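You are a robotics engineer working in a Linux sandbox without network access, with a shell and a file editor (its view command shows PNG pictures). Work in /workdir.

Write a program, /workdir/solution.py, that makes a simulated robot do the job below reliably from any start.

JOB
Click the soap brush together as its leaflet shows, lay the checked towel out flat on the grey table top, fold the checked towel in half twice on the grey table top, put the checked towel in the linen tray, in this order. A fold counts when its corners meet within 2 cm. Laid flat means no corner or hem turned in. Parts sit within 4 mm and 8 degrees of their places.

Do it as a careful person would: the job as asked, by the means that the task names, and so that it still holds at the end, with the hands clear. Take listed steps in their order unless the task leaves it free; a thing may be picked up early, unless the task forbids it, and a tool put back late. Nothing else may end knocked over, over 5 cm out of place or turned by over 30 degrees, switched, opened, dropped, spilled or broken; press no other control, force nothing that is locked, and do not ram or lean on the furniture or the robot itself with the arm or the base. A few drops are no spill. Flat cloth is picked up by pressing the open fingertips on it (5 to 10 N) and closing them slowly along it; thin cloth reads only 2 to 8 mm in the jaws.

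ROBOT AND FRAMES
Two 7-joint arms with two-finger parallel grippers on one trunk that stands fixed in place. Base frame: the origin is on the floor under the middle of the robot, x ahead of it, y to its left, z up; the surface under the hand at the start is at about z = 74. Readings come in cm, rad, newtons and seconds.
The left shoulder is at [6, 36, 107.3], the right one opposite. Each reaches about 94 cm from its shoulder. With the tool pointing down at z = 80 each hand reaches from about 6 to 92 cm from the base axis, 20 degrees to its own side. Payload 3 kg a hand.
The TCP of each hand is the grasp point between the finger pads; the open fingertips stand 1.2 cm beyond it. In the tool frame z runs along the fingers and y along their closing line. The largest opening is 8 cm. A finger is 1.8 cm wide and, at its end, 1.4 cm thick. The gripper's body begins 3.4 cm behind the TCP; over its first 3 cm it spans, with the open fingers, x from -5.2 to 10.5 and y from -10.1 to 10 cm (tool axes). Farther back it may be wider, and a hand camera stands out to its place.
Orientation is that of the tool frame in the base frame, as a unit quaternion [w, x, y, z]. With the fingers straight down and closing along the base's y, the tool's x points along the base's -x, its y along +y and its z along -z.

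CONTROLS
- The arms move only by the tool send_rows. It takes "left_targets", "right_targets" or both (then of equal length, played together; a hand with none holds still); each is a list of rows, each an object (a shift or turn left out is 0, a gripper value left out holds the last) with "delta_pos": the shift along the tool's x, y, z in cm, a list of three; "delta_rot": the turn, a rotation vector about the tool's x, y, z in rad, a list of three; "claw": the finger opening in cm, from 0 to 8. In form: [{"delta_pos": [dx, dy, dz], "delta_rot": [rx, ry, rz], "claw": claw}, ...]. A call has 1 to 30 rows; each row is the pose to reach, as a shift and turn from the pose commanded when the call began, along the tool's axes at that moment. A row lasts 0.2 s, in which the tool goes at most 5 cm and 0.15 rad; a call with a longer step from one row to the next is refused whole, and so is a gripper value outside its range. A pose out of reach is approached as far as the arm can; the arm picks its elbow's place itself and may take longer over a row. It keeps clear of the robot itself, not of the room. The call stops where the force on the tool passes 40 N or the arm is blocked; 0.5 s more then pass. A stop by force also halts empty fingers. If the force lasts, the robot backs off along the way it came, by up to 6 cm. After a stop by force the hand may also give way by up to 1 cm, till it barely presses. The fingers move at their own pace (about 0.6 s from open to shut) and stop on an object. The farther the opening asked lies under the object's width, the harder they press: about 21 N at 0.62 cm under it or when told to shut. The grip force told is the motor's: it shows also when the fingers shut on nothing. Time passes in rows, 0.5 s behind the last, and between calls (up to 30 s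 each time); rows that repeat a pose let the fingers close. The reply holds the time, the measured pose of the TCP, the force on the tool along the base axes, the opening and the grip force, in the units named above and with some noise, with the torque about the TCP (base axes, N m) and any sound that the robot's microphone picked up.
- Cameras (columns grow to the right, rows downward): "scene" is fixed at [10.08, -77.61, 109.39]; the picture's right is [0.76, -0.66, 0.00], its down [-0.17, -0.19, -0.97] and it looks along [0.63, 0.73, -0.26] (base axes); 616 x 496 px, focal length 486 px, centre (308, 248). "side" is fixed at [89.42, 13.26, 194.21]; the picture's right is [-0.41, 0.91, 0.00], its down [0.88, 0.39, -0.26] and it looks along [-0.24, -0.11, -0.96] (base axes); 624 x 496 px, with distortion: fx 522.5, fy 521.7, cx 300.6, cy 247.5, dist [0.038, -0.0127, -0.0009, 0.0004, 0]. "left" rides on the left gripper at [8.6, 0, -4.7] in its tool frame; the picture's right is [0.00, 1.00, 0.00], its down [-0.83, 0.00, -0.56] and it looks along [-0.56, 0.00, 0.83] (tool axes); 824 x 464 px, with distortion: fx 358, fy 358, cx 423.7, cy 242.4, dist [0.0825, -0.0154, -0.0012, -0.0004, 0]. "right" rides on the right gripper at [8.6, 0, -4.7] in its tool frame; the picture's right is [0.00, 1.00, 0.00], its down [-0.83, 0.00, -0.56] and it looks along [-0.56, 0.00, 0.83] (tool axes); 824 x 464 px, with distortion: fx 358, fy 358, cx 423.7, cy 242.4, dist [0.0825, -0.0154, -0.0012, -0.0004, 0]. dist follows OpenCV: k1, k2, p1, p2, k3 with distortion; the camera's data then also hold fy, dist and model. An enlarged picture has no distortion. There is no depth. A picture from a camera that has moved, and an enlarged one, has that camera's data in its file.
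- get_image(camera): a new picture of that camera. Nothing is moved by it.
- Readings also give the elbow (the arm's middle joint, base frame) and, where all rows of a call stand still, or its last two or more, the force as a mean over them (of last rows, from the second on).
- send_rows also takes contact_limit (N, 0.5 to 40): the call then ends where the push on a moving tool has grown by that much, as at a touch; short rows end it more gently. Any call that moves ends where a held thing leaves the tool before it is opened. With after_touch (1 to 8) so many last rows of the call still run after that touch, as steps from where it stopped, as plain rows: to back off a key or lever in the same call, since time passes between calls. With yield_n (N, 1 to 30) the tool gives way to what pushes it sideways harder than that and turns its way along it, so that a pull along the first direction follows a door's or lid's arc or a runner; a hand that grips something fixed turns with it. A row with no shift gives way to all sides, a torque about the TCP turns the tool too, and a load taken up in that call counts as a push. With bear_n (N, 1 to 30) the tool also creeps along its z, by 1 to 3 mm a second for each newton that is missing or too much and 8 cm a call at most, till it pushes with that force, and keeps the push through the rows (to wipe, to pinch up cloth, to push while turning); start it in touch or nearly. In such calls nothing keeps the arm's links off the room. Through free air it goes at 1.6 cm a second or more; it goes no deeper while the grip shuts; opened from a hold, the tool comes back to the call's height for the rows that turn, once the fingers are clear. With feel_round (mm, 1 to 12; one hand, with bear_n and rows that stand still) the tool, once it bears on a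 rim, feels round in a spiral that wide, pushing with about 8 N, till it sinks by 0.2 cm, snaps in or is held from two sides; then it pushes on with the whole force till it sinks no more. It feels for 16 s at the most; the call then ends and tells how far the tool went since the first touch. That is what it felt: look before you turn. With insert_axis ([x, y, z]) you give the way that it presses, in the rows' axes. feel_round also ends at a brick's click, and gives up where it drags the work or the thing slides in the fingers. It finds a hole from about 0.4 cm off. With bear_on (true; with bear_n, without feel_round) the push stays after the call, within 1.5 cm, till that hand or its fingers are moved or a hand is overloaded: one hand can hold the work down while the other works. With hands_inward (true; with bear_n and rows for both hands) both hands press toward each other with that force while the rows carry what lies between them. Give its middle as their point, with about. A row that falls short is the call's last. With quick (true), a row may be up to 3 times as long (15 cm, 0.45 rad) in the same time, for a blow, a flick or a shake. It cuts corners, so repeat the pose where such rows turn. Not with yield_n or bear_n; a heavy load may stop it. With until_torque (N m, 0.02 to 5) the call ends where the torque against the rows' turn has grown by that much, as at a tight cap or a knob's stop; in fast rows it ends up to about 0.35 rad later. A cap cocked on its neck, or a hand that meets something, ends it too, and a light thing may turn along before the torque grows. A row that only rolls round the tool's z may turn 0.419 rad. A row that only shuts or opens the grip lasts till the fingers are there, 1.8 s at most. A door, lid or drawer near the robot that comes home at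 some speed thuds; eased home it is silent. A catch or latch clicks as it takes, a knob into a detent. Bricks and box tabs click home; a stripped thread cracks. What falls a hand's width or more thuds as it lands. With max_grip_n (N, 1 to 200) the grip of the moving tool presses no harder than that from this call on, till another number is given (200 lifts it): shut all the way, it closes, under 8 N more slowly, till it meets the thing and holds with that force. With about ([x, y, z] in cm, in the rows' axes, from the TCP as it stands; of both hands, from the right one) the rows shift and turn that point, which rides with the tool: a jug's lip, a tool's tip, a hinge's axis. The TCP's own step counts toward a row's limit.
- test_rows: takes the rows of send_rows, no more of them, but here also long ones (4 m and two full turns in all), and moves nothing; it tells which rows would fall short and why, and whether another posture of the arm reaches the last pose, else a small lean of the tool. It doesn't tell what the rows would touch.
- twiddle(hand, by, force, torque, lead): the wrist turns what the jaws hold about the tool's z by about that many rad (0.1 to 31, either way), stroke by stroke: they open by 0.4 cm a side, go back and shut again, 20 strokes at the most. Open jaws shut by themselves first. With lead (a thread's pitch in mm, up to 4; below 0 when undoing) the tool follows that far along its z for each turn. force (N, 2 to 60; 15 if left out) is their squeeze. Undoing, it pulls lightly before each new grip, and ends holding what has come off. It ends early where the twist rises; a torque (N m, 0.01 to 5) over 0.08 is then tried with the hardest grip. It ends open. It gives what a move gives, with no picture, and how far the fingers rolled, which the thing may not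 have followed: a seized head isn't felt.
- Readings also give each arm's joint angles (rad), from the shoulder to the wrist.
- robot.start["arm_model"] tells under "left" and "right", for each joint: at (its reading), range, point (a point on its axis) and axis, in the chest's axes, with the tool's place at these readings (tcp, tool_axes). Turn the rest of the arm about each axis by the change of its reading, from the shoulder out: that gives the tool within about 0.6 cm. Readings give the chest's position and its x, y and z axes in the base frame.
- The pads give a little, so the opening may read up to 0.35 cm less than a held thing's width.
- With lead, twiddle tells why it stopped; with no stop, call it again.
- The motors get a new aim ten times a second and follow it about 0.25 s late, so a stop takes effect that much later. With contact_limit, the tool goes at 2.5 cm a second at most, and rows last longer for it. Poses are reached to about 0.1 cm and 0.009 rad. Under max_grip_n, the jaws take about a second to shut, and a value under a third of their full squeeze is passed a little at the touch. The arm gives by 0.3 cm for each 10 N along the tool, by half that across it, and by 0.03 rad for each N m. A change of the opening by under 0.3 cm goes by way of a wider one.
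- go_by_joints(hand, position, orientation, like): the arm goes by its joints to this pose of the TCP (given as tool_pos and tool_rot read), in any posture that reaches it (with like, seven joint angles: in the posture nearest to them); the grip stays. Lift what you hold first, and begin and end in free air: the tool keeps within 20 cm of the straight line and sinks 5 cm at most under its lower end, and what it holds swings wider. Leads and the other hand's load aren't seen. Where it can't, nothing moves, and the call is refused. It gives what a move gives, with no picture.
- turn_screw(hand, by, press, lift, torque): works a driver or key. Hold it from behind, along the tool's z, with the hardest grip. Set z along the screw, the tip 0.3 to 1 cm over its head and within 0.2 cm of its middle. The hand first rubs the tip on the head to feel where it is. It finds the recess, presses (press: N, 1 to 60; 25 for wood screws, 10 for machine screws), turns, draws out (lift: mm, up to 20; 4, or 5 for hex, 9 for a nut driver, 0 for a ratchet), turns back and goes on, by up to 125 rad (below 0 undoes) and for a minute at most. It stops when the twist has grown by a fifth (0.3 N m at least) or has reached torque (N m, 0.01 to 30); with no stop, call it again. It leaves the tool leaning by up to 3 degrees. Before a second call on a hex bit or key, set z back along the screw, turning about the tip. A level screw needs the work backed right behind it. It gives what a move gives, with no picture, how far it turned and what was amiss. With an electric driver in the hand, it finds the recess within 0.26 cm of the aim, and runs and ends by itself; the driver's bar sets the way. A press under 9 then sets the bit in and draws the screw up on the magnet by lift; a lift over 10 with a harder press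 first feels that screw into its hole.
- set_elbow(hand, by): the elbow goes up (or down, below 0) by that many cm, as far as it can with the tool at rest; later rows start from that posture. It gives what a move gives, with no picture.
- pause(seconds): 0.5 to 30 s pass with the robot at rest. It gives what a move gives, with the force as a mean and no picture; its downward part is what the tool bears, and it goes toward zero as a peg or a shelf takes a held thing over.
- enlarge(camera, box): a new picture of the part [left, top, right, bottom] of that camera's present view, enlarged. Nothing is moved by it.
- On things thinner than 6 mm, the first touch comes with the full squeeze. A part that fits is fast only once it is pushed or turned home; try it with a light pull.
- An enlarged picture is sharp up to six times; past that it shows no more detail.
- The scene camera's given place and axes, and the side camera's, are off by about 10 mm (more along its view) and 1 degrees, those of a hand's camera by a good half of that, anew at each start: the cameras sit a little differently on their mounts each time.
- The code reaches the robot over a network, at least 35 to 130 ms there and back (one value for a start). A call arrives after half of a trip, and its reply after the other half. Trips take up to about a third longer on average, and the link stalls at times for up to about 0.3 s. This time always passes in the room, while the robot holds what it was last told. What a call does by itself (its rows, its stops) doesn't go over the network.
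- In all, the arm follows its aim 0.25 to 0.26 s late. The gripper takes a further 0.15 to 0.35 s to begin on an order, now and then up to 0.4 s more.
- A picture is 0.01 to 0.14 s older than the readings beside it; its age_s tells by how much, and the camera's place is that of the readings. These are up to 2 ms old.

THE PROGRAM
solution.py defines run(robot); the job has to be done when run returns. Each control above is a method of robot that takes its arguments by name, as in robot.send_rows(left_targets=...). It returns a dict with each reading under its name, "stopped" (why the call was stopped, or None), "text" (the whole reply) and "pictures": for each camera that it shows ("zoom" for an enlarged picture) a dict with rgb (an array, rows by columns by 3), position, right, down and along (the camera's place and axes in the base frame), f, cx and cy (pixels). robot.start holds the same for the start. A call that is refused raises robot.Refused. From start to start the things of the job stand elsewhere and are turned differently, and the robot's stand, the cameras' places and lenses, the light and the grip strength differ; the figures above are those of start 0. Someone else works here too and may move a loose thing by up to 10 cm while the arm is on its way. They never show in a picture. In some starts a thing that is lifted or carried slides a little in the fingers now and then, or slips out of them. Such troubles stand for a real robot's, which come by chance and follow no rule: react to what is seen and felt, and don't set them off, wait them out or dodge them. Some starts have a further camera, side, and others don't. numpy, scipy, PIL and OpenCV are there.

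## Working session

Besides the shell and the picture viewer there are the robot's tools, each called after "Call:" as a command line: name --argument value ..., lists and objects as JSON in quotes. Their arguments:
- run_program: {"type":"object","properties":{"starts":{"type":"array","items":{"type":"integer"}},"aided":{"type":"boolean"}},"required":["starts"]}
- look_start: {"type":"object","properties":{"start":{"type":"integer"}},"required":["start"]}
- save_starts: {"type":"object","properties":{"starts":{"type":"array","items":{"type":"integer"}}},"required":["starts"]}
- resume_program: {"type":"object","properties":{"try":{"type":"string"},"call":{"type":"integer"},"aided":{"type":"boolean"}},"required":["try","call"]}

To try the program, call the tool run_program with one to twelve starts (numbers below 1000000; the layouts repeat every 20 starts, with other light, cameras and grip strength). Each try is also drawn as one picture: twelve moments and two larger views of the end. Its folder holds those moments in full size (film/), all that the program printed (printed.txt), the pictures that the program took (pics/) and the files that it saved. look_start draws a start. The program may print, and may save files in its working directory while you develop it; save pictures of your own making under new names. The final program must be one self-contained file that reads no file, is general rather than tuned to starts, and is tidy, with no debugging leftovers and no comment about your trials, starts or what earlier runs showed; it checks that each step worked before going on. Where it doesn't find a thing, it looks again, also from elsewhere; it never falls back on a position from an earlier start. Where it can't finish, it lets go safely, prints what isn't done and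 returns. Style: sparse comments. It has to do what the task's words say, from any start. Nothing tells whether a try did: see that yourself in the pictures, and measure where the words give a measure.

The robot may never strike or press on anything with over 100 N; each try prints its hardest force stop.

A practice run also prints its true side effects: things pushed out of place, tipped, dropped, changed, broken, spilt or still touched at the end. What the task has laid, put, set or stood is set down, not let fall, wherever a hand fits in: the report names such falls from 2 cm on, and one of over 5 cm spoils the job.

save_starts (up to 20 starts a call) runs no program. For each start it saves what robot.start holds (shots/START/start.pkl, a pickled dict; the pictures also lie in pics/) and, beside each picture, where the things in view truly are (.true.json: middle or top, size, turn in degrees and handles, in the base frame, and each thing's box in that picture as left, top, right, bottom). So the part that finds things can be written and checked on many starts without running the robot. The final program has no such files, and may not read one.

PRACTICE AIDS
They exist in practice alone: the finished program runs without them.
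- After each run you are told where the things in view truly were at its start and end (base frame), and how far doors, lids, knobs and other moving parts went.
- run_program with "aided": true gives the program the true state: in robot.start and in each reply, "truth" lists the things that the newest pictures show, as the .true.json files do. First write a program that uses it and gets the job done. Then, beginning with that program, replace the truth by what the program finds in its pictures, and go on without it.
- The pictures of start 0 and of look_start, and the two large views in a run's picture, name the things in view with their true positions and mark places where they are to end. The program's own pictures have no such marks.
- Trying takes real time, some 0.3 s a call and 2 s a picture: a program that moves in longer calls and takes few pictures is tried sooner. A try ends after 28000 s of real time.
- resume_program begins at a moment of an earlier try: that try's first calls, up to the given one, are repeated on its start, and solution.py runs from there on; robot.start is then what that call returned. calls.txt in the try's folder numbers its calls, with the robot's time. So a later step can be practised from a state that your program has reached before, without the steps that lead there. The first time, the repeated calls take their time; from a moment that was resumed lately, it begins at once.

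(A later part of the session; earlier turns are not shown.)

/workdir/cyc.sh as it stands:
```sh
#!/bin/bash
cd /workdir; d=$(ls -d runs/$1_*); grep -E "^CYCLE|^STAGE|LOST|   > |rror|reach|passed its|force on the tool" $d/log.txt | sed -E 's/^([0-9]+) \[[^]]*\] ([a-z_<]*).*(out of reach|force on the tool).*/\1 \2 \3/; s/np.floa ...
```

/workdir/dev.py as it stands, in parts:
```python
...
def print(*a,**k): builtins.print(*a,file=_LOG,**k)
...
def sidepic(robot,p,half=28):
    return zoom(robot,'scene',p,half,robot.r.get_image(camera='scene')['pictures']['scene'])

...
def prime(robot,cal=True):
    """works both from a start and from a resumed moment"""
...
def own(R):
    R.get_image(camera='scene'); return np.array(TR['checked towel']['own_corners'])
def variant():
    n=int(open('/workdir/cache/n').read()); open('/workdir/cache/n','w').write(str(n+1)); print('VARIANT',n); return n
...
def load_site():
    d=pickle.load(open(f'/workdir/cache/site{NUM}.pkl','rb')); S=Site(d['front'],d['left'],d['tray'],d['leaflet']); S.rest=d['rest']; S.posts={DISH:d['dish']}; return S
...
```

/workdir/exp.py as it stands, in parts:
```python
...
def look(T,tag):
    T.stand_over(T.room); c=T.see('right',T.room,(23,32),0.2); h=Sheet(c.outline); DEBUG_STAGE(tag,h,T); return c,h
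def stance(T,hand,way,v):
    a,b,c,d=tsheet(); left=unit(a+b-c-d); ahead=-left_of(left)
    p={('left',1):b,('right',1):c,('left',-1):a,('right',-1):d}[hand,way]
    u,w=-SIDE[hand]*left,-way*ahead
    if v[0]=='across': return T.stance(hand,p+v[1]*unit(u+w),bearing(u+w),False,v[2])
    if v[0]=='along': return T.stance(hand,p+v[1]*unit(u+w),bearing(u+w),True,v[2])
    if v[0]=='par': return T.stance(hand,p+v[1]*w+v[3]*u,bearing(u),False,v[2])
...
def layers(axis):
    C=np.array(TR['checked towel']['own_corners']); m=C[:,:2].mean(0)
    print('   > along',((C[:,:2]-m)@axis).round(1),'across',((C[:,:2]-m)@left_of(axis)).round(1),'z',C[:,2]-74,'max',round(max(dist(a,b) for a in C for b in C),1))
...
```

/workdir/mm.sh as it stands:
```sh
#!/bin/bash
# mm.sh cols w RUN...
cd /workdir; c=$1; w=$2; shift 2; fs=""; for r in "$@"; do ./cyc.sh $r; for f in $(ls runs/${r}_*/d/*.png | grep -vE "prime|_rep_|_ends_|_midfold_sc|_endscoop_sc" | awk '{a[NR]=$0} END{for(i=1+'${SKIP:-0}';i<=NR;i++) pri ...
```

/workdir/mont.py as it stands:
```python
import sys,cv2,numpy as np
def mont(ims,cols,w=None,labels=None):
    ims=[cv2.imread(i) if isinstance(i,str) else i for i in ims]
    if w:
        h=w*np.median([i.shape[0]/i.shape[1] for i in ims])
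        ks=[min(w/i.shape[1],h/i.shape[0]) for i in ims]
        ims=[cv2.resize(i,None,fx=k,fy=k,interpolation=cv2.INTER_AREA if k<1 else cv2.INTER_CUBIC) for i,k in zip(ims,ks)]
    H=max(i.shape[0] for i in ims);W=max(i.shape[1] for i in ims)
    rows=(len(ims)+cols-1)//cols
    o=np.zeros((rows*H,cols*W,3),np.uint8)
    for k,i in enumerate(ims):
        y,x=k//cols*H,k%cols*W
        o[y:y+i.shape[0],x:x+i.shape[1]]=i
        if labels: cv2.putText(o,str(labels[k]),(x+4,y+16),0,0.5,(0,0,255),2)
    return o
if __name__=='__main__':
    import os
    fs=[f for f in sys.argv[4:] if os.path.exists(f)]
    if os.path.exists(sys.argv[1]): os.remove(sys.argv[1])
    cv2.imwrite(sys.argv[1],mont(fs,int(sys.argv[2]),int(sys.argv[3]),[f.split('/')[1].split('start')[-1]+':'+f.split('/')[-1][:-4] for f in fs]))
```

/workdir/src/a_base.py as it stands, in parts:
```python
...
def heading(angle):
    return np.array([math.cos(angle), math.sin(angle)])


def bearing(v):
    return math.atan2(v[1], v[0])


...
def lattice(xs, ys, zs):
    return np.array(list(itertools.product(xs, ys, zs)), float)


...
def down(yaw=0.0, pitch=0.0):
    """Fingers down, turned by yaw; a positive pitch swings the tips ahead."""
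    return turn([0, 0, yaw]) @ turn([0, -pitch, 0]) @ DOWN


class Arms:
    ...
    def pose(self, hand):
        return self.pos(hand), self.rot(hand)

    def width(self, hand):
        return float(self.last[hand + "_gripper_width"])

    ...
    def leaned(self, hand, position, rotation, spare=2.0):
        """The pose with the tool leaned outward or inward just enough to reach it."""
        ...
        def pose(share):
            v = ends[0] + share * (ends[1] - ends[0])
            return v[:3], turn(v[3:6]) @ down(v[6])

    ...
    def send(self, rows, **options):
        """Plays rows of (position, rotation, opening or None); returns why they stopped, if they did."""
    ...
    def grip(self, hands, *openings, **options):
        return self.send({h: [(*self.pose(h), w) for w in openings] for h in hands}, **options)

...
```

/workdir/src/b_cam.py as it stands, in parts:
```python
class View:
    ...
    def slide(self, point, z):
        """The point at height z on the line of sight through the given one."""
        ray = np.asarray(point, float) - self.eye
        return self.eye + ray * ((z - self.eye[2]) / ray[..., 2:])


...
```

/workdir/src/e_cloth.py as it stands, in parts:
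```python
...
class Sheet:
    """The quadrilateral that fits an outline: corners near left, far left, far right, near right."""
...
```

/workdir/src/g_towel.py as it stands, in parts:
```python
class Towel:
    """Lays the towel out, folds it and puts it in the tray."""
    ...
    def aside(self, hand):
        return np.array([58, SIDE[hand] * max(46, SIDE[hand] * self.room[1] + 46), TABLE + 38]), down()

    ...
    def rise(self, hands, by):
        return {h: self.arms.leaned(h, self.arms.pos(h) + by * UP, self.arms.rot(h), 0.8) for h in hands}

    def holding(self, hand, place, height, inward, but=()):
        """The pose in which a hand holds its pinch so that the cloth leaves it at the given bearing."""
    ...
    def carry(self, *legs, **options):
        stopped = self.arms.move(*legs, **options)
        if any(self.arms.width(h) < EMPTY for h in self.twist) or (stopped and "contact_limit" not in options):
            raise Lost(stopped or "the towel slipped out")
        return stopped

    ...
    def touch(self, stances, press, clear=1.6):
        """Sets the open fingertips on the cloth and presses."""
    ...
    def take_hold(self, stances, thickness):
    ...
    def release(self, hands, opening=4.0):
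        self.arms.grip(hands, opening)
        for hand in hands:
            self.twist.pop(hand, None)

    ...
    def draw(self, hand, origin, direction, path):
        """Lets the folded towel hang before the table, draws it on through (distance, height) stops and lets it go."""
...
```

View /workdir/v/a.jpg

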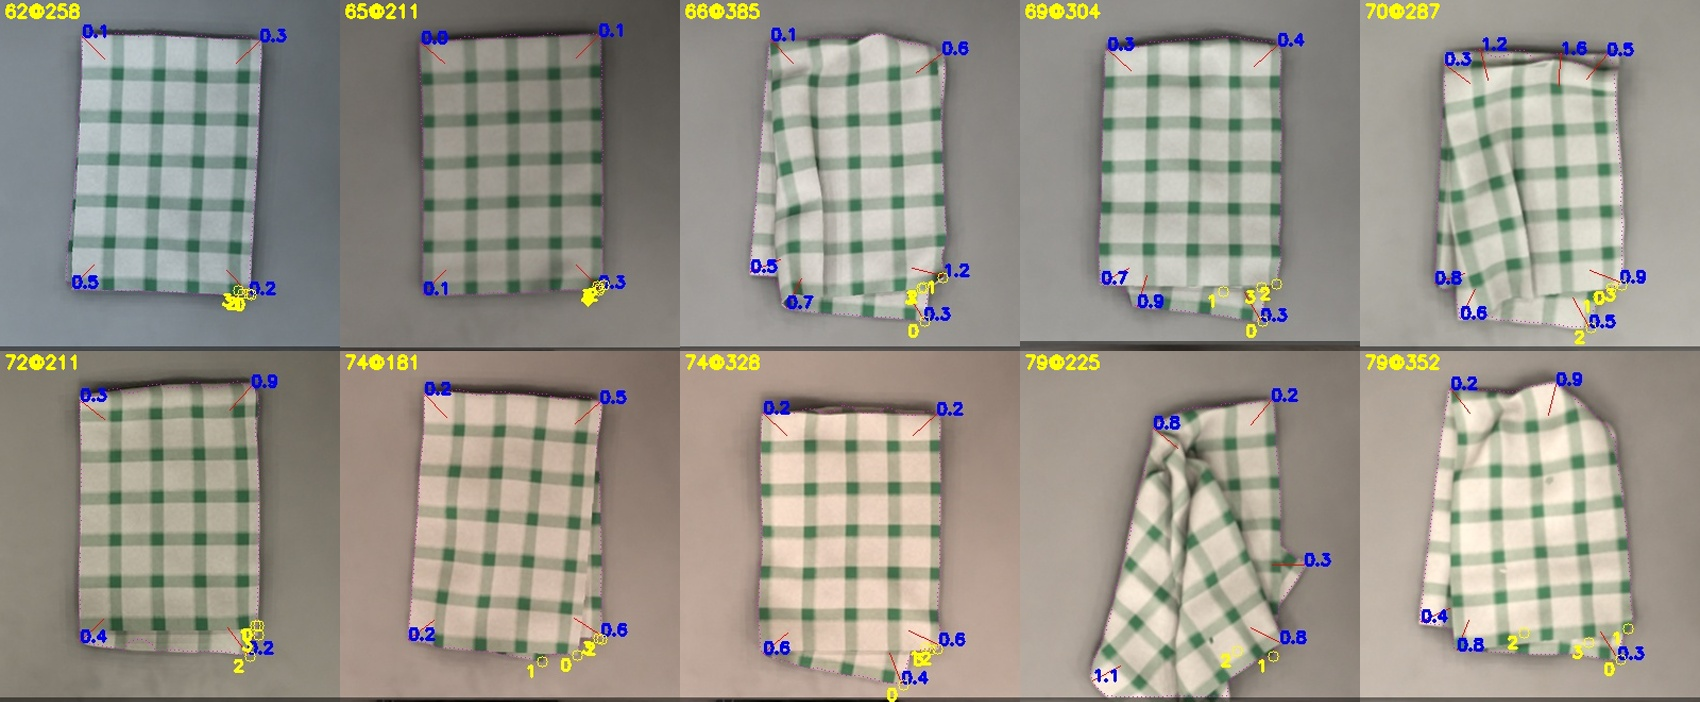

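```bash
cd /workdir && for d in runs/06[4-9]* runs/07* runs/08[0-3]*; do if grep -qE "endscoop|nip|midfold|section|midgrab" $d/log.txt; then echo "$d $(grep -oE 'endscoop|nip|midfold|section|midgrab' $d/log.txt | head -1) $(grep -E '^CYCLE [-0-9]|> w |> \[|SPREAD' $d/log.txt | sed -E 's/.*(SPREAD.*)/\1/; s/CYCLE/C/; s/len [0-9.]+//' | tr -s ' ' | tr '\n' ';' | cut -c1-420)"; fi; done
```

```text
runs/074_start24 nip C 0 [3.8] 10 ; > [0.21, 0.2, 0.2];C 9.4 [3.8, 7] 10 ; > [0.23, 0.32, 0.32, 0.32];C -9.4 [5.3] 10 ; > [1.18, 1.11, 1.11];C 4.7 [3.8] 6 ; > [0.01, 0.01, 0.01];C -4.7 [4.5] 14 ; > [0.24, 0.23, 0.23];C 1.2 [5.3] 10 ; > [0.37, 0.37, 0.37];
runs/075_start24 midfold C 0; > w 0.42 0.42 moved [-3. -3. 4. 4.5];
runs/076_start24 midfold C 1; > w 1.46 0.41 moved [-3.3 -3.3 3.6 3.6];SPREAD 2.5 [ 0.7 0.5 -0.3 -0.8];
runs/077_start24 midfold C 2; > w 1.06 0.41 moved [-2.8 -2.7 3.6 4.3];SPREAD 2.8 [-0.3 -0.1 -0.2 0.7];
runs/078_start24 endscoop C 3;
runs/079_start24 midgrab C 0; > w 0.34 0.34 moved [-3. -2.9 3.8 4.3];SPREAD 5.5 [ 1.3 0.9 -2.7 0.4];
runs/080_start24 midgrab C 1; > w 0.34 0.3 moved [-3.2 -3.1 3.3 3.4];SPREAD 6.1 [ 1.1 1.1 -2. -0.2];
runs/081_start24 section C 0 5 8 0.5; > [2.41, 1.5, 0.22, 0.22];C 9.4 8 8 0.5; > [3.91, 1.51, 0.35, 0.35];C -9.4 6.4 8 0.5; > [3.19, 1.52, 1.1, 0.41];C -3.5 4 8 0.5; > [1.93, 1.47, 0.24, 0.24];
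runs/082_start24 midgrab C 0; > w 0.44 0.37 moved [-2.7 -2.7 3. 3. ];SPREAD 1.7 [ 0.3 0.2 -0.3 -0.1];
runs/083_start24 midgrab C 1; > w 0.4 0.34 moved [-2.9 -2.8 3.2 3.3];SPREAD 5.9 [ 1.5 1.7 0.5 -3.7];
```

```bash
cd /workdir && cat >> exp.py <<'E'
def frontcam(T,p):
    T.arms.go('left',T.arms.leaned('left',at(p+[-27,1],83),down(0,0.72)),claw=8)
def frontpic(T,p,z0=-0.5,z1=5,half=5):
    T.eyes.look('left',at(p,74)+lattice((-8.5,0),(-half,half),(z0,z1)))
def staged(R,T,strip,op,press,w1,dz,grip=15,x=-0.5,pics=True,step=0.7):
    A=T.arms; hand,inward="right",bearing(strip.left); C0=own(R); p=strip.middle+x*strip.ahead
    s=T.stance(hand,p,inward,True,op,math.pi-inward); T.touch({hand:s},press,2.2); z0=A.pos(hand)[2]
    if pics: frontcam(T,p)
    A.send({hand:[(*A.pose(hand),v) for v in [*np.arange(op-step,w1+0.3,-step),w1,w1]]},bear_n=press,max_grip_n=grip); ws=[A.width(hand)]
    if pics: frontpic(T,p)
    if dz is not None:
        A.go(hand,at(A.pos(hand),75.2+dz)); A.grip([hand],0,max_grip_n=grip); ws.append(A.width(hand))
        if pics: frontpic(T,p)
    T.twist[hand]=s[2]; mv=((own(R)-C0)[:,:2]@strip.left).round(1)
    T.carry(T.rise([hand],4),speed=10); ws.append(A.width(hand))
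    if pics: frontpic(T,p,0,8,7); A.go('left',A.pos('left')+[0,15,15],T.aside('left'))
    T.carry(T.rise([hand],18),speed=15); ws.append(A.width(hand)); print('   > z',round(z0-75.2,2),'w',ws,'moved',mv)
def finish(R,T):
    T.draw('right',np.array([T.site.front,T.room[1]-3]),0.0,[(6,6),(18,4),(24.5,2)]); c,h=look(T,'b'); layers(heading(0)); return h
E
cat > solution.py <<'E'
exec(open('/workdir/dev.py').read()); exec(open('/workdir/exp.py').read())
@guarded
def run(robot):
    SHOW.clear(); R,A,E=prime(robot); T=Towel(A,E,load_site()); v=variant()
    h=Sheet(T.see('right',T.room,(23,32),0.2).outline)
    a=[(6.3,8,0,0.9),(6.3,8,2.0,0.5),(8,8,3.5,0.5)][v]; print('CYCLE',a)
    staged(R,T,h,*a); finish(R,T)
E
echo 0 > cache/n
```

```text
(no output)
```

Call:
resume_program --try "084_start79" --call 212 --aided true

```text
start 79: the program ran to its end; ended at 413 s after 26 calls; force stops 0; side effects: none; picture: runs/085_start79/film.png
truly, at the start (base frame, cm): brush dish middle [82.0, 11.7, 75.0], turned 114.0 degrees; bristle head middle [58.4, 31.6, 76.1], turned -90.0 degrees; brush seal middle [83.3, 28.8, 74.9], turned -125.0 degrees; soap chamber middle [70.7, 13.5, 76.2], turned 113.0 degrees; push top middle [62.0, 24.0, 74.9], turned 41.0 degrees; checked towel middle [72.6, -1.7, 75.9], its own corners [[69.1, 10.2, 74.1], [76.8, 2.4, 74.1], [79.7, -0.7, 74.1], [63.6, -15.9, 74.1]], 24% lying open; grey table top top [82.7, -4.8, 74.0], turned -90.0 degrees; linen tray top [73.9, -39.5, 74.6], turned -94.0 degrees; ring rest middle [83.3, 28.8, 74.3], turned -125.0 degrees; linen tray middle [73.9, -39.5, 75.4], turned -94.0 degrees
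truly, at the end (base frame, cm): brush dish middle [70.4, 38.1, 75.0], turned 109.0 degrees; bristle head middle [70.3, 38.2, 76.9], turned -91.0 degrees; brush seal middle [70.3, 38.2, 77.9], turned -124.0 degrees; soap chamber middle [70.3, 38.2, 80.4], turned 170.0 degrees; push top middle [70.3, 38.2, 82.9], turned 41.0 degrees; checked towel middle [66.9, -4.5, 74.3], its own corners [[53.6, -10.9, 74.6], [55.5, -11.9, 74.3], [56.9, -13.2, 74.1], [56.7, -12.3, 74.5]], 27% lying open; grey table top top [82.7, -4.8, 74.0], turned -90.0 degrees; linen tray top [73.9, -39.5, 74.6], turned -94.0 degrees
```

Call:
resume_program --try "084_start79" --call 212 --aided true

```text
start 79: the program ran to its end; ended at 417 s after 26 calls; force stops 0; side effects: none; picture: runs/086_start79/film.png
truly, at the start (base frame, cm): brush dish middle [82.0, 11.7, 75.0], turned 114.0 degrees; bristle head middle [58.4, 31.6, 76.1], turned -90.0 degrees; brush seal middle [83.3, 28.8, 74.9], turned -125.0 degrees; soap chamber middle [70.7, 13.5, 76.2], turned 113.0 degrees; push top middle [62.0, 24.0, 74.9], turned 41.0 degrees; checked towel middle [72.6, -1.7, 75.9], its own corners [[69.1, 10.2, 74.1], [76.8, 2.4, 74.1], [79.7, -0.7, 74.1], [63.6, -15.9, 74.1]], 24% lying open; grey table top top [82.7, -4.8, 74.0], turned -90.0 degrees; linen tray top [73.9, -39.5, 74.6], turned -94.0 degrees; ring rest middle [83.3, 28.8, 74.3], turned -125.0 degrees; linen tray middle [73.9, -39.5, 75.4], turned -94.0 degrees
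truly, at the end (base frame, cm): brush dish middle [70.4, 38.1, 75.0], turned 109.0 degrees; bristle head middle [70.3, 38.2, 76.9], turned -91.0 degrees; brush seal middle [70.3, 38.2, 77.9], turned -124.0 degrees; soap chamber middle [70.3, 38.2, 80.4], turned 170.0 degrees; push top middle [70.3, 38.2, 82.9], turned 41.0 degrees; checked towel middle [67.3, -4.8, 74.5], its own corners [[53.7, -11.0, 74.5], [54.5, -10.4, 74.4], [59.0, -15.1, 74.1], [57.6, -13.2, 75.0]], 29% lying open; grey table top top [82.7, -4.8, 74.0], turned -90.0 degrees; linen tray top [73.9, -39.5, 74.6], turned -94.0 degrees
```

Call:
resume_program --try "084_start79" --call 212 --aided true

```text
start 79: the program ran to its end; ended at 413 s after 26 calls; force stops 0; side effects: none; picture: runs/087_start79/film.png
truly, at the start (base frame, cm): brush dish middle [82.0, 11.7, 75.0], turned 114.0 degrees; bristle head middle [58.4, 31.6, 76.1], turned -90.0 degrees; brush seal middle [83.3, 28.8, 74.9], turned -125.0 degrees; soap chamber middle [70.7, 13.5, 76.2], turned 113.0 degrees; push top middle [62.0, 24.0, 74.9], turned 41.0 degrees; checked towel middle [72.6, -1.7, 75.9], its own corners [[69.1, 10.2, 74.1], [76.8, 2.4, 74.1], [79.7, -0.7, 74.1], [63.6, -15.9, 74.1]], 24% lying open; grey table top top [82.7, -4.8, 74.0], turned -90.0 degrees; linen tray top [73.9, -39.5, 74.6], turned -94.0 degrees; ring rest middle [83.3, 28.8, 74.3], turned -125.0 degrees; linen tray middle [73.9, -39.5, 75.4], turned -94.0 degrees
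truly, at the end (base frame, cm): brush dish middle [70.4, 38.1, 75.0], turned 109.0 degrees; bristle head middle [70.3, 38.2, 76.9], turned -91.0 degrees; brush seal middle [70.3, 38.2, 77.9], turned -124.0 degrees; soap chamber middle [70.3, 38.2, 80.4], turned 170.0 degrees; push top middle [70.3, 38.2, 82.9], turned 41.0 degrees; checked towel middle [68.3, -4.6, 74.4], its own corners [[57.0, -12.2, 74.8], [56.9, -12.4, 75.0], [57.2, -12.7, 74.1], [57.2, -12.2, 74.6]], 24% lying open; grey table top top [82.7, -4.8, 74.0], turned -90.0 degrees; linen tray top [73.9, -39.5, 74.6], turned -94.0 degrees
```

```bash
cd /workdir && SKIP=1 ./mm.sh 4 450 085 086 087
```

```text
C (6.3, 8, 0, 0.9);z 0.23 w [0.5, 0.49, 0.49, 0.49] moved [-2.6 -2.7 2.8 2.9];STAGE b @026 mid[-4. -3.] L[25.9 25. ] W[17.6 16.6] r1.4 b2.0 a0.277 open 0.27 SPREAD 4.1 [ 2.1 0.2 -1.2 -1. ];along [-2.1 -0.2 1.2 1. ] across [ 1.2 0.2 -1.1 -0.2] z [0.6 0.3 0.1 0.5] max 4.1;

C (6.3, 8, 2.0, 0.5);z 0.23 w [1.9, 1.07, 0.87, 0.86] moved [-1.8 -1.9 2.5 2.5];STAGE b @026 mid[-4. -4.] L[25.6 25.7] W[19.2 17.7] r2.8 b3.2 a0.297 open 0.29 SPREAD 6.7 [ 2.5 1.7 -2.8 -1.4];along [-2.5 -1.7 2.8 1.4] across [ 1.4 2. -2.7 -0.8] z [0.5 0.4 0.1 1. ] max 6.7;

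C (8, 8, 3.5, 0.5);z 0.23 w [3.3, 0.43, 0.43, 0.43] moved [-3.3 -3.3 2.9 3. ];STAGE b @026 mid[-2. -3.] L[23.8 23.8] W[17. 17.2] r1.0 b1.0 a0.261 open 0.24 SPREAD 1.0 [-0.1 -0.2 0.1 0.1];along [-0.1 -0.2 0.1 0.1] across [ 0.2 -0. -0.3 0.2] z [0.8 1. 0.1 0.6] max 1.0;
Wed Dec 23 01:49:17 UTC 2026
```

View /workdir/v/a.jpg

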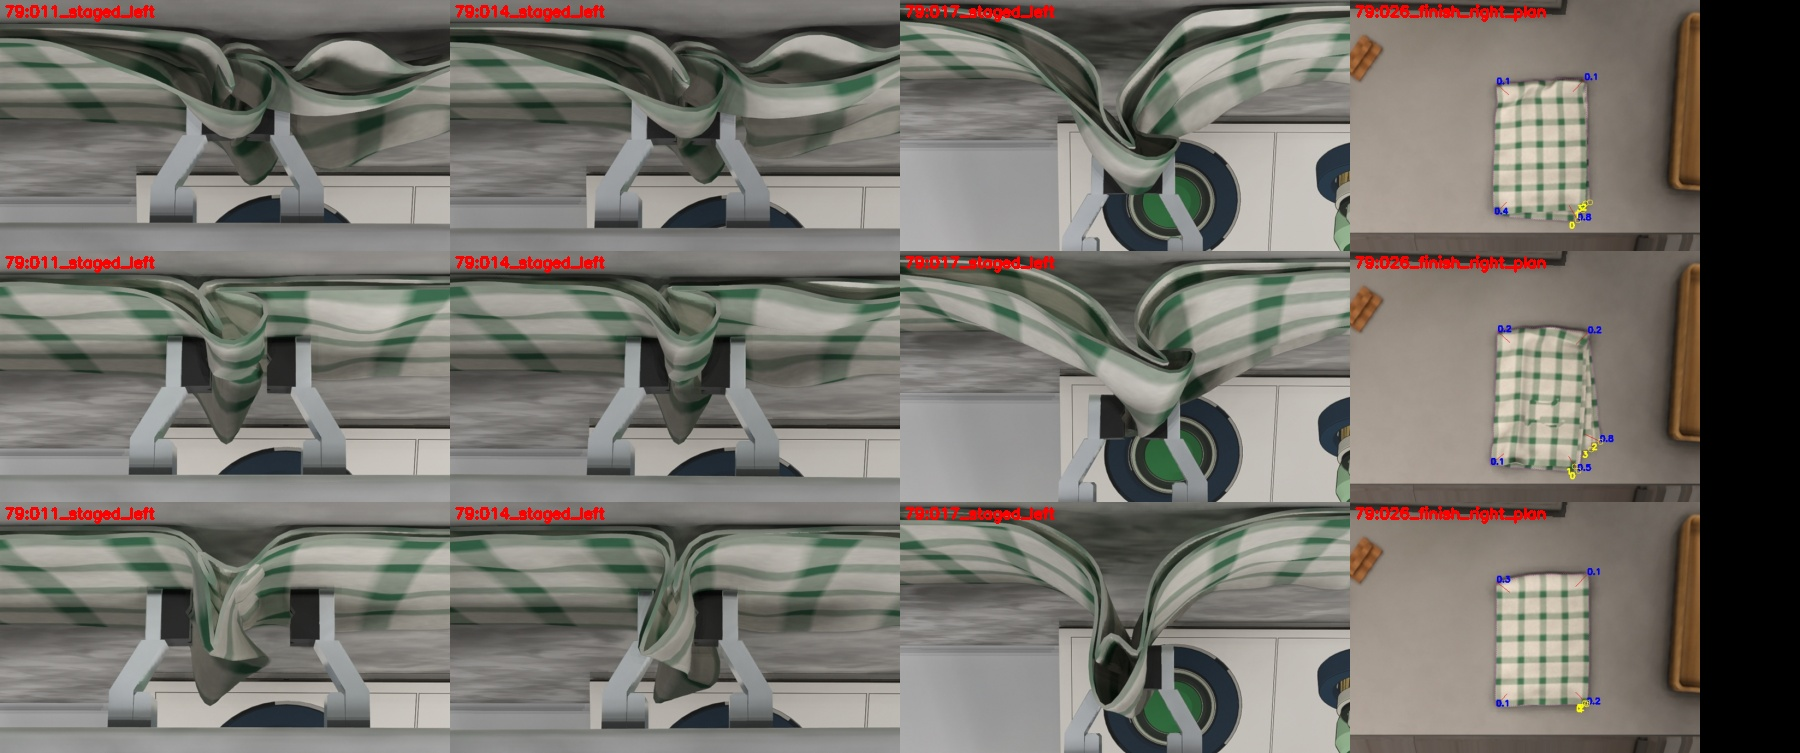

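```bash
cd /workdir && cat >> exp.py <<'E'
def gather(R,T,strip,strokes,dz,xg=-0.5,pics=True,grip=15):
    A=T.arms; hand,inward="right",bearing(strip.left); C0=own(R); p=strip.middle+xg*strip.ahead; ws=[]
    for i,(x,op,w1,press) in enumerate(strokes):
        s=T.stance(hand,strip.middle+x*strip.ahead,inward,True,op,math.pi-inward)
        if i==0:
            T.touch({hand:s},press,2.2)
            if pics: frontcam(T,p)
        else:
            A.go(hand,A.pos(hand)+0.8*UP); A.grip([hand],op); A.go(hand,(s[0]+1.3*UP,s[1]),(s[0]+0.4*UP,s[1]),speed=8); A.grip([hand],None,None,None,bear_n=press)
        A.send({hand:[(*A.pose(hand),v) for v in [*np.arange(op-0.7,w1+0.3,-0.7),w1,w1]]},bear_n=press,max_grip_n=grip); ws.append(((own(R)-C0)[:,:2]@strip.left).round(1).tolist())
    s=T.stance(hand,p,inward,True,op,math.pi-inward); A.go(hand,A.pos(hand)+0.6*UP,(s[0]+dz*UP,s[1]),speed=8)
    if pics: frontpic(T,p)
    A.grip([hand],0,max_grip_n=grip); ws.append(A.width(hand)); T.twist[hand]=s[2]
    T.carry(T.rise([hand],4),speed=10)
    if pics: frontpic(T,p,0,8,7); A.go('left',A.pos('left')+[0,15,15],T.aside('left'))
    T.carry(T.rise([hand],18),speed=15); ws.append(A.width(hand)); print('   > ',ws)
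E
cat > solution.py <<'E'
exec(open('/workdir/dev.py').read()); exec(open('/workdir/exp.py').read())
@guarded
def run(robot):
    SHOW.clear(); R,A,E=prime(robot); T=Towel(A,E,load_site()); v=variant()
    h=Sheet(T.see('right',T.room,(23,32),0.2).outline)
    a=[([(-.5,8,5,7),(-.5,8,5.5,7)],1.2),([(-.5,8,3.5,4)],0.6),([(6,8,3.5,6),(-.5,8,5,5)],1.0),([(4.5,8,3.5,6),(-5,8,4.5,6)],1.0)][v]; print('CYCLE',a)
    gather(R,T,h,*a); finish(R,T)
E
echo 0 > cache/n; cat mont.py
```

```text
import sys,cv2,numpy as np
def mont(ims,cols,w=None,labels=None):
    ims=[cv2.imread(i) if isinstance(i,str) else i for i in ims]
    if w:
        h=w*np.median([i.shape[0]/i.shape[1] for i in ims])
        ks=[min(w/i.shape[1],h/i.shape[0]) for i in ims]
        ims=[cv2.resize(i,None,fx=k,fy=k,interpolation=cv2.INTER_AREA if k<1 else cv2.INTER_CUBIC) for i,k in zip(ims,ks)]
    H=max(i.shape[0] for i in ims);W=max(i.shape[1] for i in ims)
    rows=(len(ims)+cols-1)//cols
    o=np.zeros((rows*H,cols*W,3),np.uint8)
    for k,i in enumerate(ims):
        y,x=k//cols*H,k%cols*W
        o[y:y+i.shape[0],x:x+i.shape[1]]=i
        if labels: cv2.putText(o,str(labels[k]),(x+4,y+16),0,0.5,(0,0,255),2)
    return o
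if __name__=='__main__':
    import os
    fs=[f for f in sys.argv[4:] if os.path.exists(f)]
    if os.path.exists(sys.argv[1]): os.remove(sys.argv[1])
    cv2.imwrite(sys.argv[1],mont(fs,int(sys.argv[2]),int(sys.argv[3]),[f.split('/')[1].split('start')[-1]+':'+f.split('/')[-1][:-4] for f in fs]))
```

Call:
resume_program --try "084_start79" --call 212 --aided true

```text
start 79: the program ran to its end; ended at 425 s after 31 calls; force stops 0; side effects: none; picture: runs/088_start79/film.png
truly, at the start (base frame, cm): brush dish middle [82.0, 11.7, 75.0], turned 114.0 degrees; bristle head middle [58.4, 31.6, 76.1], turned -90.0 degrees; brush seal middle [83.3, 28.8, 74.9], turned -125.0 degrees; soap chamber middle [70.7, 13.5, 76.2], turned 113.0 degrees; push top middle [62.0, 24.0, 74.9], turned 41.0 degrees; checked towel middle [72.6, -1.7, 75.9], its own corners [[69.1, 10.2, 74.1], [76.8, 2.4, 74.1], [79.7, -0.7, 74.1], [63.6, -15.9, 74.1]], 24% lying open; grey table top top [82.7, -4.8, 74.0], turned -90.0 degrees; linen tray top [73.9, -39.5, 74.6], turned -94.0 degrees; ring rest middle [83.3, 28.8, 74.3], turned -125.0 degrees; linen tray middle [73.9, -39.5, 75.4], turned -94.0 degrees
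truly, at the end (base frame, cm): brush dish middle [70.4, 38.1, 75.0], turned 109.0 degrees; bristle head middle [70.3, 38.2, 76.9], turned -91.0 degrees; brush seal middle [70.3, 38.2, 77.9], turned -124.0 degrees; soap chamber middle [70.3, 38.2, 80.4], turned 170.0 degrees; push top middle [70.3, 38.2, 82.9], turned 41.0 degrees; checked towel middle [67.8, -4.7, 74.3], its own corners [[55.0, -12.6, 74.4], [55.4, -12.8, 74.4], [58.2, -13.0, 74.1], [58.0, -12.3, 74.2]], 27% lying open; grey table top top [82.7, -4.8, 74.0], turned -90.0 degrees; linen tray top [73.9, -39.5, 74.6], turned -94.0 degrees
```

Call:
resume_program --try "084_start79" --call 212 --aided true

```text
start 79: the program ran to its end; ended at 413 s after 25 calls; force stops 0; side effects: none; picture: runs/089_start79/film.png
truly, at the start (base frame, cm): brush dish middle [82.0, 11.7, 75.0], turned 114.0 degrees; bristle head middle [58.4, 31.6, 76.1], turned -90.0 degrees; brush seal middle [83.3, 28.8, 74.9], turned -125.0 degrees; soap chamber middle [70.7, 13.5, 76.2], turned 113.0 degrees; push top middle [62.0, 24.0, 74.9], turned 41.0 degrees; checked towel middle [72.6, -1.7, 75.9], its own corners [[69.1, 10.2, 74.1], [76.8, 2.4, 74.1], [79.7, -0.7, 74.1], [63.6, -15.9, 74.1]], 24% lying open; grey table top top [82.7, -4.8, 74.0], turned -90.0 degrees; linen tray top [73.9, -39.5, 74.6], turned -94.0 degrees; ring rest middle [83.3, 28.8, 74.3], turned -125.0 degrees; linen tray middle [73.9, -39.5, 75.4], turned -94.0 degrees
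truly, at the end (base frame, cm): brush dish middle [70.4, 38.1, 75.0], turned 109.0 degrees; bristle head middle [70.3, 38.2, 76.9], turned -91.0 degrees; brush seal middle [70.3, 38.2, 77.9], turned -124.0 degrees; soap chamber middle [70.3, 38.2, 80.4], turned 170.0 degrees; push top middle [70.3, 38.2, 82.9], turned 41.0 degrees; checked towel middle [67.6, -4.3, 74.5], its own corners [[55.8, -13.0, 74.5], [56.6, -12.5, 74.5], [57.0, -12.0, 74.1], [55.6, -9.4, 74.4]], 27% lying open; grey table top top [82.7, -4.8, 74.0], turned -90.0 degrees; linen tray top [73.9, -39.5, 74.6], turned -94.0 degrees
```

Call:
resume_program --try "084_start79" --call 212 --aided true

```text
start 79: the program ran to its end; ended at 422 s after 31 calls; force stops 0; side effects: none; picture: runs/090_start79/film.png
truly, at the start (base frame, cm): brush dish middle [82.0, 11.7, 75.0], turned 114.0 degrees; bristle head middle [58.4, 31.6, 76.1], turned -90.0 degrees; brush seal middle [83.3, 28.8, 74.9], turned -125.0 degrees; soap chamber middle [70.7, 13.5, 76.2], turned 113.0 degrees; push top middle [62.0, 24.0, 74.9], turned 41.0 degrees; checked towel middle [72.6, -1.7, 75.9], its own corners [[69.1, 10.2, 74.1], [76.8, 2.4, 74.1], [79.7, -0.7, 74.1], [63.6, -15.9, 74.1]], 24% lying open; grey table top top [82.7, -4.8, 74.0], turned -90.0 degrees; linen tray top [73.9, -39.5, 74.6], turned -94.0 degrees; ring rest middle [83.3, 28.8, 74.3], turned -125.0 degrees; linen tray middle [73.9, -39.5, 75.4], turned -94.0 degrees
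truly, at the end (base frame, cm): brush dish middle [70.4, 38.1, 75.0], turned 109.0 degrees; bristle head middle [70.3, 38.2, 76.9], turned -91.0 degrees; brush seal middle [70.3, 38.2, 77.9], turned -124.0 degrees; soap chamber middle [70.3, 38.2, 80.4], turned 170.0 degrees; push top middle [70.3, 38.2, 82.9], turned 41.0 degrees; checked towel middle [69.1, -4.1, 74.3], its own corners [[55.7, -9.9, 74.7], [57.1, -10.8, 74.3], [58.4, -12.1, 74.1], [58.5, -11.7, 74.6]], 27% lying open; grey table top top [82.7, -4.8, 74.0], turned -90.0 degrees; linen tray top [73.9, -39.5, 74.6], turned -94.0 degrees
```

Call:
resume_program --try "084_start79" --call 212 --aided true

```text
start 79: the program ran to its end; ended at 423 s after 31 calls; force stops 0; side effects: none; picture: runs/091_start79/film.png
truly, at the start (base frame, cm): brush dish middle [82.0, 11.7, 75.0], turned 114.0 degrees; bristle head middle [58.4, 31.6, 76.1], turned -90.0 degrees; brush seal middle [83.3, 28.8, 74.9], turned -125.0 degrees; soap chamber middle [70.7, 13.5, 76.2], turned 113.0 degrees; push top middle [62.0, 24.0, 74.9], turned 41.0 degrees; checked towel middle [72.6, -1.7, 75.9], its own corners [[69.1, 10.2, 74.1], [76.8, 2.4, 74.1], [79.7, -0.7, 74.1], [63.6, -15.9, 74.1]], 24% lying open; grey table top top [82.7, -4.8, 74.0], turned -90.0 degrees; linen tray top [73.9, -39.5, 74.6], turned -94.0 degrees; ring rest middle [83.3, 28.8, 74.3], turned -125.0 degrees; linen tray middle [73.9, -39.5, 75.4], turned -94.0 degrees
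truly, at the end (base frame, cm): brush dish middle [70.4, 38.1, 75.0], turned 109.0 degrees; bristle head middle [70.3, 38.2, 76.9], turned -91.0 degrees; brush seal middle [70.3, 38.2, 77.9], turned -124.0 degrees; soap chamber middle [70.3, 38.2, 80.4], turned 170.0 degrees; push top middle [70.3, 38.2, 82.9], turned 41.0 degrees; checked towel middle [68.0, -4.2, 74.5], its own corners [[55.1, -11.9, 74.6], [56.4, -11.3, 74.3], [58.4, -13.0, 74.1], [58.3, -12.3, 74.4]], 27% lying open; grey table top top [82.7, -4.8, 74.0], turned -90.0 degrees; linen tray top [73.9, -39.5, 74.6], turned -94.0 degrees
```

```bash
cd /workdir && cat > flipv.py <<'E'
import sys,glob,cv2,os
for r in sys.argv[1:]:
    for f in glob.glob(f'runs/{r}_*/d/*gather_left.png'):
        cv2.imwrite(f[:-4]+'f.png',cv2.imread(f)[::-1,::-1]); os.remove(f)
E
python3 flipv.py 088 089 090 091; SKIP=1 ./mm.sh 6 320 088 089 090 091 | sed 's/STAGE.*SPREAD//; s/along.*across//' | grep .
```

```text
C ([(-0.5, 8, 5, 7), (-0.5, 8, 5.5, 7)], 1.2); [[-1.5, -1.5, 1.4, 1.5], [-2.7, -2.7, 2.8, 2.8], 0.48, 0.48]; 3.2 [-1.6 -1.3 1.5 1.4]; [ 0.1 -0.1 -0.3 0.4] z [0.4 0.4 0.1 0.2] max 3.2;
C ([(-0.5, 8, 3.5, 4)], 0.6); [[-2.2, -2.2, 2.2, 2.2], 0.31, 0.31]; 3.6 [-0.5 0.3 0.7 -0.6]; [-1.3 -0.8 -0.3 2.3] z [0.5 0.5 0.1 0.4] max 3.6;
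C ([(6, 8, 3.5, 6), (-0.5, 8, 5, 5)], 1.0); [[-1.3, -1.3, 1.2, 1.4], [-2.7, -2.7, 2.6, 2.7], 0.49, 0.37]; 3.5 [ 1.8 0.3 -1. -1.1]; [ 1.2 0.3 -1. -0.6] z [0.7 0.3 0.1 0.6] max 3.5;
C ([(4.5, 8, 3.5, 6), (-5, 8, 4.5, 6)], 1.0); [[-1.5, -1.5, 1.6, 1.7], [-3.6, -3.6, 3.8, 3.9], 1.18, 1.18]; 3.5 [-1.9 -0.6 1.3 1.2]; [ 0.2 0.8 -0.9 -0.2] z [0.6 0.3 0.1 0.4] max 3.5;
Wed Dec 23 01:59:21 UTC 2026
```

View /workdir/v/a.jpg

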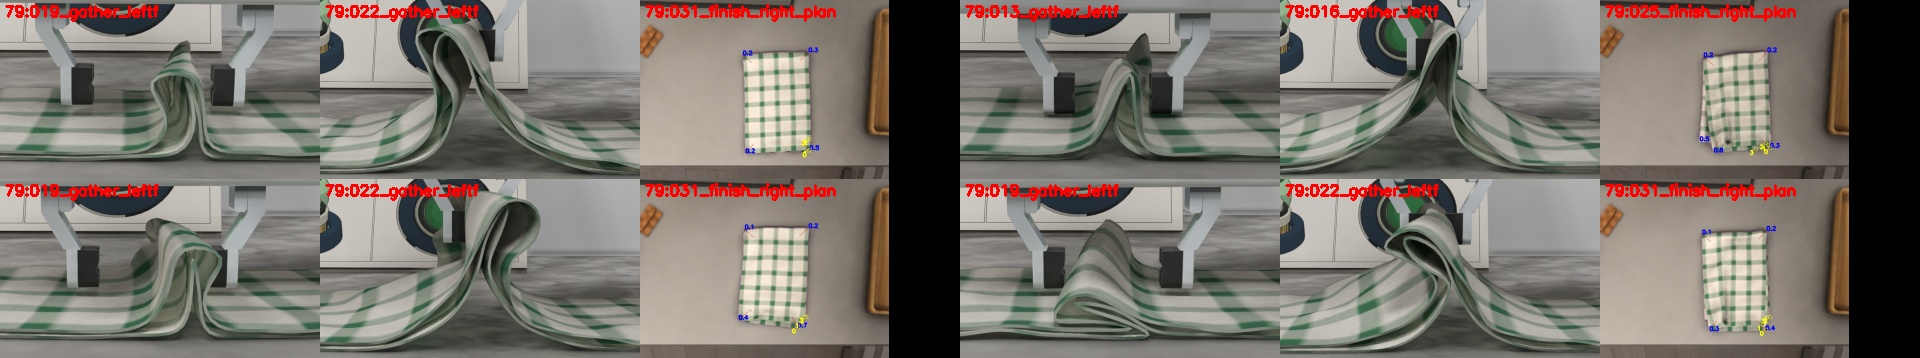

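```bash
cd /workdir && cat >> exp.py <<'E'
def hangdraw(R,T,path=None,pic=True):
    A=T.arms; o=np.array([T.site.front,T.room[1]-3]); path=path or [(-9,26),(-9,7),(6,6),(18,4),(24.5,2)]
    L=[{'right':T.holding('right',o+[a,0],z,math.pi)} for a,z in path]; T.carry(L[0],speed=15,hold=4)
    if pic: sidepic(R,A.pos('right')-12*UP,15)
    own(R); layers(heading(0)); T.carry(*L[1:],speed=12); T.release(['right'],5); c,h=look(T,'b'); layers(heading(0)); return h
def rescoop(T,pack):
    hand='right'; back=-pack.left*np.sign(pack.left[0]); crease,inward=pack.middle-pack.lengths.mean()/2*back,bearing(back)
    S={hand:T.stance(hand,crease+2.45*back,inward,True,5.5,math.pi+0.4-inward)}; T.touch(S,8,3)
    T.slide({hand:[(0.225*min(k,8)*back,(5.05-0.45*min(k,7))*(k<9)) for k in range(11)]},8); T.take_hold(S,(0.1,2))
    T.carry(*({hand:T.holding(hand,crease+run*back,z,inward)} for run,z in((7.5,6),(16,18),(20,27))),speed=15)
E
cat > solution.py <<'E'
exec(open('/workdir/dev.py').read()); exec(open('/workdir/exp.py').read())
@guarded
def run(robot):
    SHOW.clear(); R,A,E=prime(robot); T=Towel(A,E,load_site()); v=variant()
    h=Sheet(T.see('right',T.room,(23,32),0.2).outline)
    a=[([(-.5,8,3.5,4)],0.6,-.5),([(0,8,2.8,5)],0.35,0),([(0,8,3.2,7)],0.35,0)][v]; print('CYCLE',a)
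    gather(R,T,h,*a,pics=False); h=hangdraw(R,T); rescoop(T,h); hangdraw(R,T)
E
echo 0 > cache/n
```

```text
(no output)
```

Call:
resume_program --try "084_start79" --call 212 --aided true

```text
start 79: the program ran to its end; ended at 430 s after 38 calls; force stops 0; side effects: none; picture: runs/092_start79/film.png
truly, at the start (base frame, cm): brush dish middle [82.0, 11.7, 75.0], turned 114.0 degrees; bristle head middle [58.4, 31.6, 76.1], turned -90.0 degrees; brush seal middle [83.3, 28.8, 74.9], turned -125.0 degrees; soap chamber middle [70.7, 13.5, 76.2], turned 113.0 degrees; push top middle [62.0, 24.0, 74.9], turned 41.0 degrees; checked towel middle [72.6, -1.7, 75.9], its own corners [[69.1, 10.2, 74.1], [76.8, 2.4, 74.1], [79.7, -0.7, 74.1], [63.6, -15.9, 74.1]], 24% lying open; grey table top top [82.7, -4.8, 74.0], turned -90.0 degrees; linen tray top [73.9, -39.5, 74.6], turned -94.0 degrees; ring rest middle [83.3, 28.8, 74.3], turned -125.0 degrees; linen tray middle [73.9, -39.5, 75.4], turned -94.0 degrees
truly, at the end (base frame, cm): brush dish middle [70.4, 38.1, 75.0], turned 109.0 degrees; bristle head middle [70.3, 38.2, 76.9], turned -91.0 degrees; brush seal middle [70.3, 38.2, 77.9], turned -124.0 degrees; soap chamber middle [70.3, 38.2, 80.4], turned 170.0 degrees; push top middle [70.3, 38.2, 82.9], turned 41.0 degrees; checked towel middle [68.6, -4.6, 74.5], its own corners [[58.1, -12.7, 74.9], [58.0, -12.8, 75.0], [57.0, -12.9, 74.1], [57.8, -12.2, 74.6]], 24% lying open; grey table top top [82.7, -4.8, 74.0], turned -90.0 degrees; linen tray top [73.9, -39.5, 74.6], turned -94.0 degrees
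```

Call:
resume_program --try "084_start79" --call 212 --aided true

```text
start 79: the program ran to its end; ended at 429 s after 38 calls; force stops 0; side effects: none; picture: runs/093_start79/film.png
truly, at the start (base frame, cm): brush dish middle [82.0, 11.7, 75.0], turned 114.0 degrees; bristle head middle [58.4, 31.6, 76.1], turned -90.0 degrees; brush seal middle [83.3, 28.8, 74.9], turned -125.0 degrees; soap chamber middle [70.7, 13.5, 76.2], turned 113.0 degrees; push top middle [62.0, 24.0, 74.9], turned 41.0 degrees; checked towel middle [72.6, -1.7, 75.9], its own corners [[69.1, 10.2, 74.1], [76.8, 2.4, 74.1], [79.7, -0.7, 74.1], [63.6, -15.9, 74.1]], 24% lying open; grey table top top [82.7, -4.8, 74.0], turned -90.0 degrees; linen tray top [73.9, -39.5, 74.6], turned -94.0 degrees; ring rest middle [83.3, 28.8, 74.3], turned -125.0 degrees; linen tray middle [73.9, -39.5, 75.4], turned -94.0 degrees
truly, at the end (base frame, cm): brush dish middle [70.4, 38.1, 75.0], turned 109.0 degrees; bristle head middle [70.3, 38.2, 76.9], turned -91.0 degrees; brush seal middle [70.3, 38.2, 77.9], turned -124.0 degrees; soap chamber middle [70.3, 38.2, 80.4], turned 170.0 degrees; push top middle [70.3, 38.2, 82.9], turned 41.0 degrees; checked towel middle [68.2, -4.3, 74.6], its own corners [[56.4, -12.9, 74.4], [58.0, -13.2, 74.1], [55.8, -7.8, 74.1], [57.5, -11.7, 74.1]], 26% lying open; grey table top top [82.7, -4.8, 74.0], turned -90.0 degrees; linen tray top [73.9, -39.5, 74.6], turned -94.0 degrees
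```

Call:
resume_program --try "084_start79" --call 212 --aided true

```text
start 79: the program ran to its end; ended at 431 s after 38 calls; force stops 0; side effects: none; picture: runs/094_start79/film.png
truly, at the start (base frame, cm): brush dish middle [82.0, 11.7, 75.0], turned 114.0 degrees; bristle head middle [58.4, 31.6, 76.1], turned -90.0 degrees; brush seal middle [83.3, 28.8, 74.9], turned -125.0 degrees; soap chamber middle [70.7, 13.5, 76.2], turned 113.0 degrees; push top middle [62.0, 24.0, 74.9], turned 41.0 degrees; checked towel middle [72.6, -1.7, 75.9], its own corners [[69.1, 10.2, 74.1], [76.8, 2.4, 74.1], [79.7, -0.7, 74.1], [63.6, -15.9, 74.1]], 24% lying open; grey table top top [82.7, -4.8, 74.0], turned -90.0 degrees; linen tray top [73.9, -39.5, 74.6], turned -94.0 degrees; ring rest middle [83.3, 28.8, 74.3], turned -125.0 degrees; linen tray middle [73.9, -39.5, 75.4], turned -94.0 degrees
truly, at the end (base frame, cm): brush dish middle [70.4, 38.1, 75.0], turned 109.0 degrees; bristle head middle [70.3, 38.2, 76.9], turned -91.0 degrees; brush seal middle [70.3, 38.2, 77.9], turned -124.0 degrees; soap chamber middle [70.3, 38.2, 80.4], turned 170.0 degrees; push top middle [70.3, 38.2, 82.9], turned 41.0 degrees; checked towel middle [68.4, -4.1, 74.5], its own corners [[56.5, -12.0, 74.6], [58.0, -12.5, 74.1], [55.3, -9.7, 74.1], [57.7, -11.4, 74.1]], 26% lying open; grey table top top [82.7, -4.8, 74.0], turned -90.0 degrees; linen tray top [73.9, -39.5, 74.6], turned -94.0 degrees
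```

```bash
cd /workdir && SKIP=1 ./mm.sh 4 400 092 093 094 | sed -E 's/STAGE[^;]*;//g' | grep .
```

```text
C ([(-0.5, 8, 3.5, 4)], 0.6, -0.5); [[-2.2, -2.3, 2.2, 2.3], 0.41, 0.41];along [-0.4 -0.5 0.8 0.1] across [ 0.3 -0. -0.7 0.5] z [4.8 5.1 4.9 4.9] max 1.6;along [-0.2 -0.2 0.3 0.2] across [-0.1 -0.2 -0.1 0.5] z [0.5 0.7 0.1 0.3] max 0.9;pinched r 0.43;along [-0.4 -0.5 0.7 0.2] across [ 0.4 -0.3 -0.9 0.8] z [6.3 6.6 5.4 6.1] max 1.9;along [ 0.4 0.3 -0.7 0.1] across [-0.1 -0.2 -0.3 0.4] z [0.9 1. 0.1 0.6] max 1.4;
C ([(0, 8, 2.8, 5)], 0.35, 0); [[-2.7, -2.7, 2.6, 2.7], 0.36, 0.36];along [-0.4 -0.8 1. 0.2] across [-0.1 -0.2 -1.1 1.3] z [3.1 4.6 4.8 4.5] max 2.5;along [-1.1 0.1 0.4 0.4] across [-0.3 -0.9 -0.1 1.1] z [0.5 0.3 0.1 0.2] max 2.1;pinched r 0.52;along [-1.1 -1.1 3. -0.8] across [-1. -1. 2.1 0.1] z [5.4 7. 5.9 6.7] max 5.3;along [-0.5 1.1 -1.1 0.6] across [-1.5 -1.8 3.6 -0.3] z [0.4 0.1 0.1 0.1] max 5.8;
C ([(0, 8, 3.2, 7)], 0.35, 0); [[-2.2, -2.2, 2.2, 2.2], 0.37, 0.37];along [-0.4 -0.8 0.9 0.4] across [ 0. -0.2 -1.1 1.3] z [3.2 4.7 4.9 4.6] max 2.5;along [-1. 0.3 0.4 0.4] across [-0.1 -0.8 -0.1 1.2] z [0.5 0.2 0.1 0.2] max 2.0;pinched r 0.47;along [-0.7 -0.5 1.2 -0.1] across [-0.6 -0.7 1.3 -0.2] z [5.3 6.9 4.5 6.8] max 3.6;along [-0.4 1.1 -1.6 0.8] across [-0.6 -1.1 1.7 0. ] z [0.6 0.1 0.1 0.1] max 3.9;
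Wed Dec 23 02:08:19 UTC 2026
```

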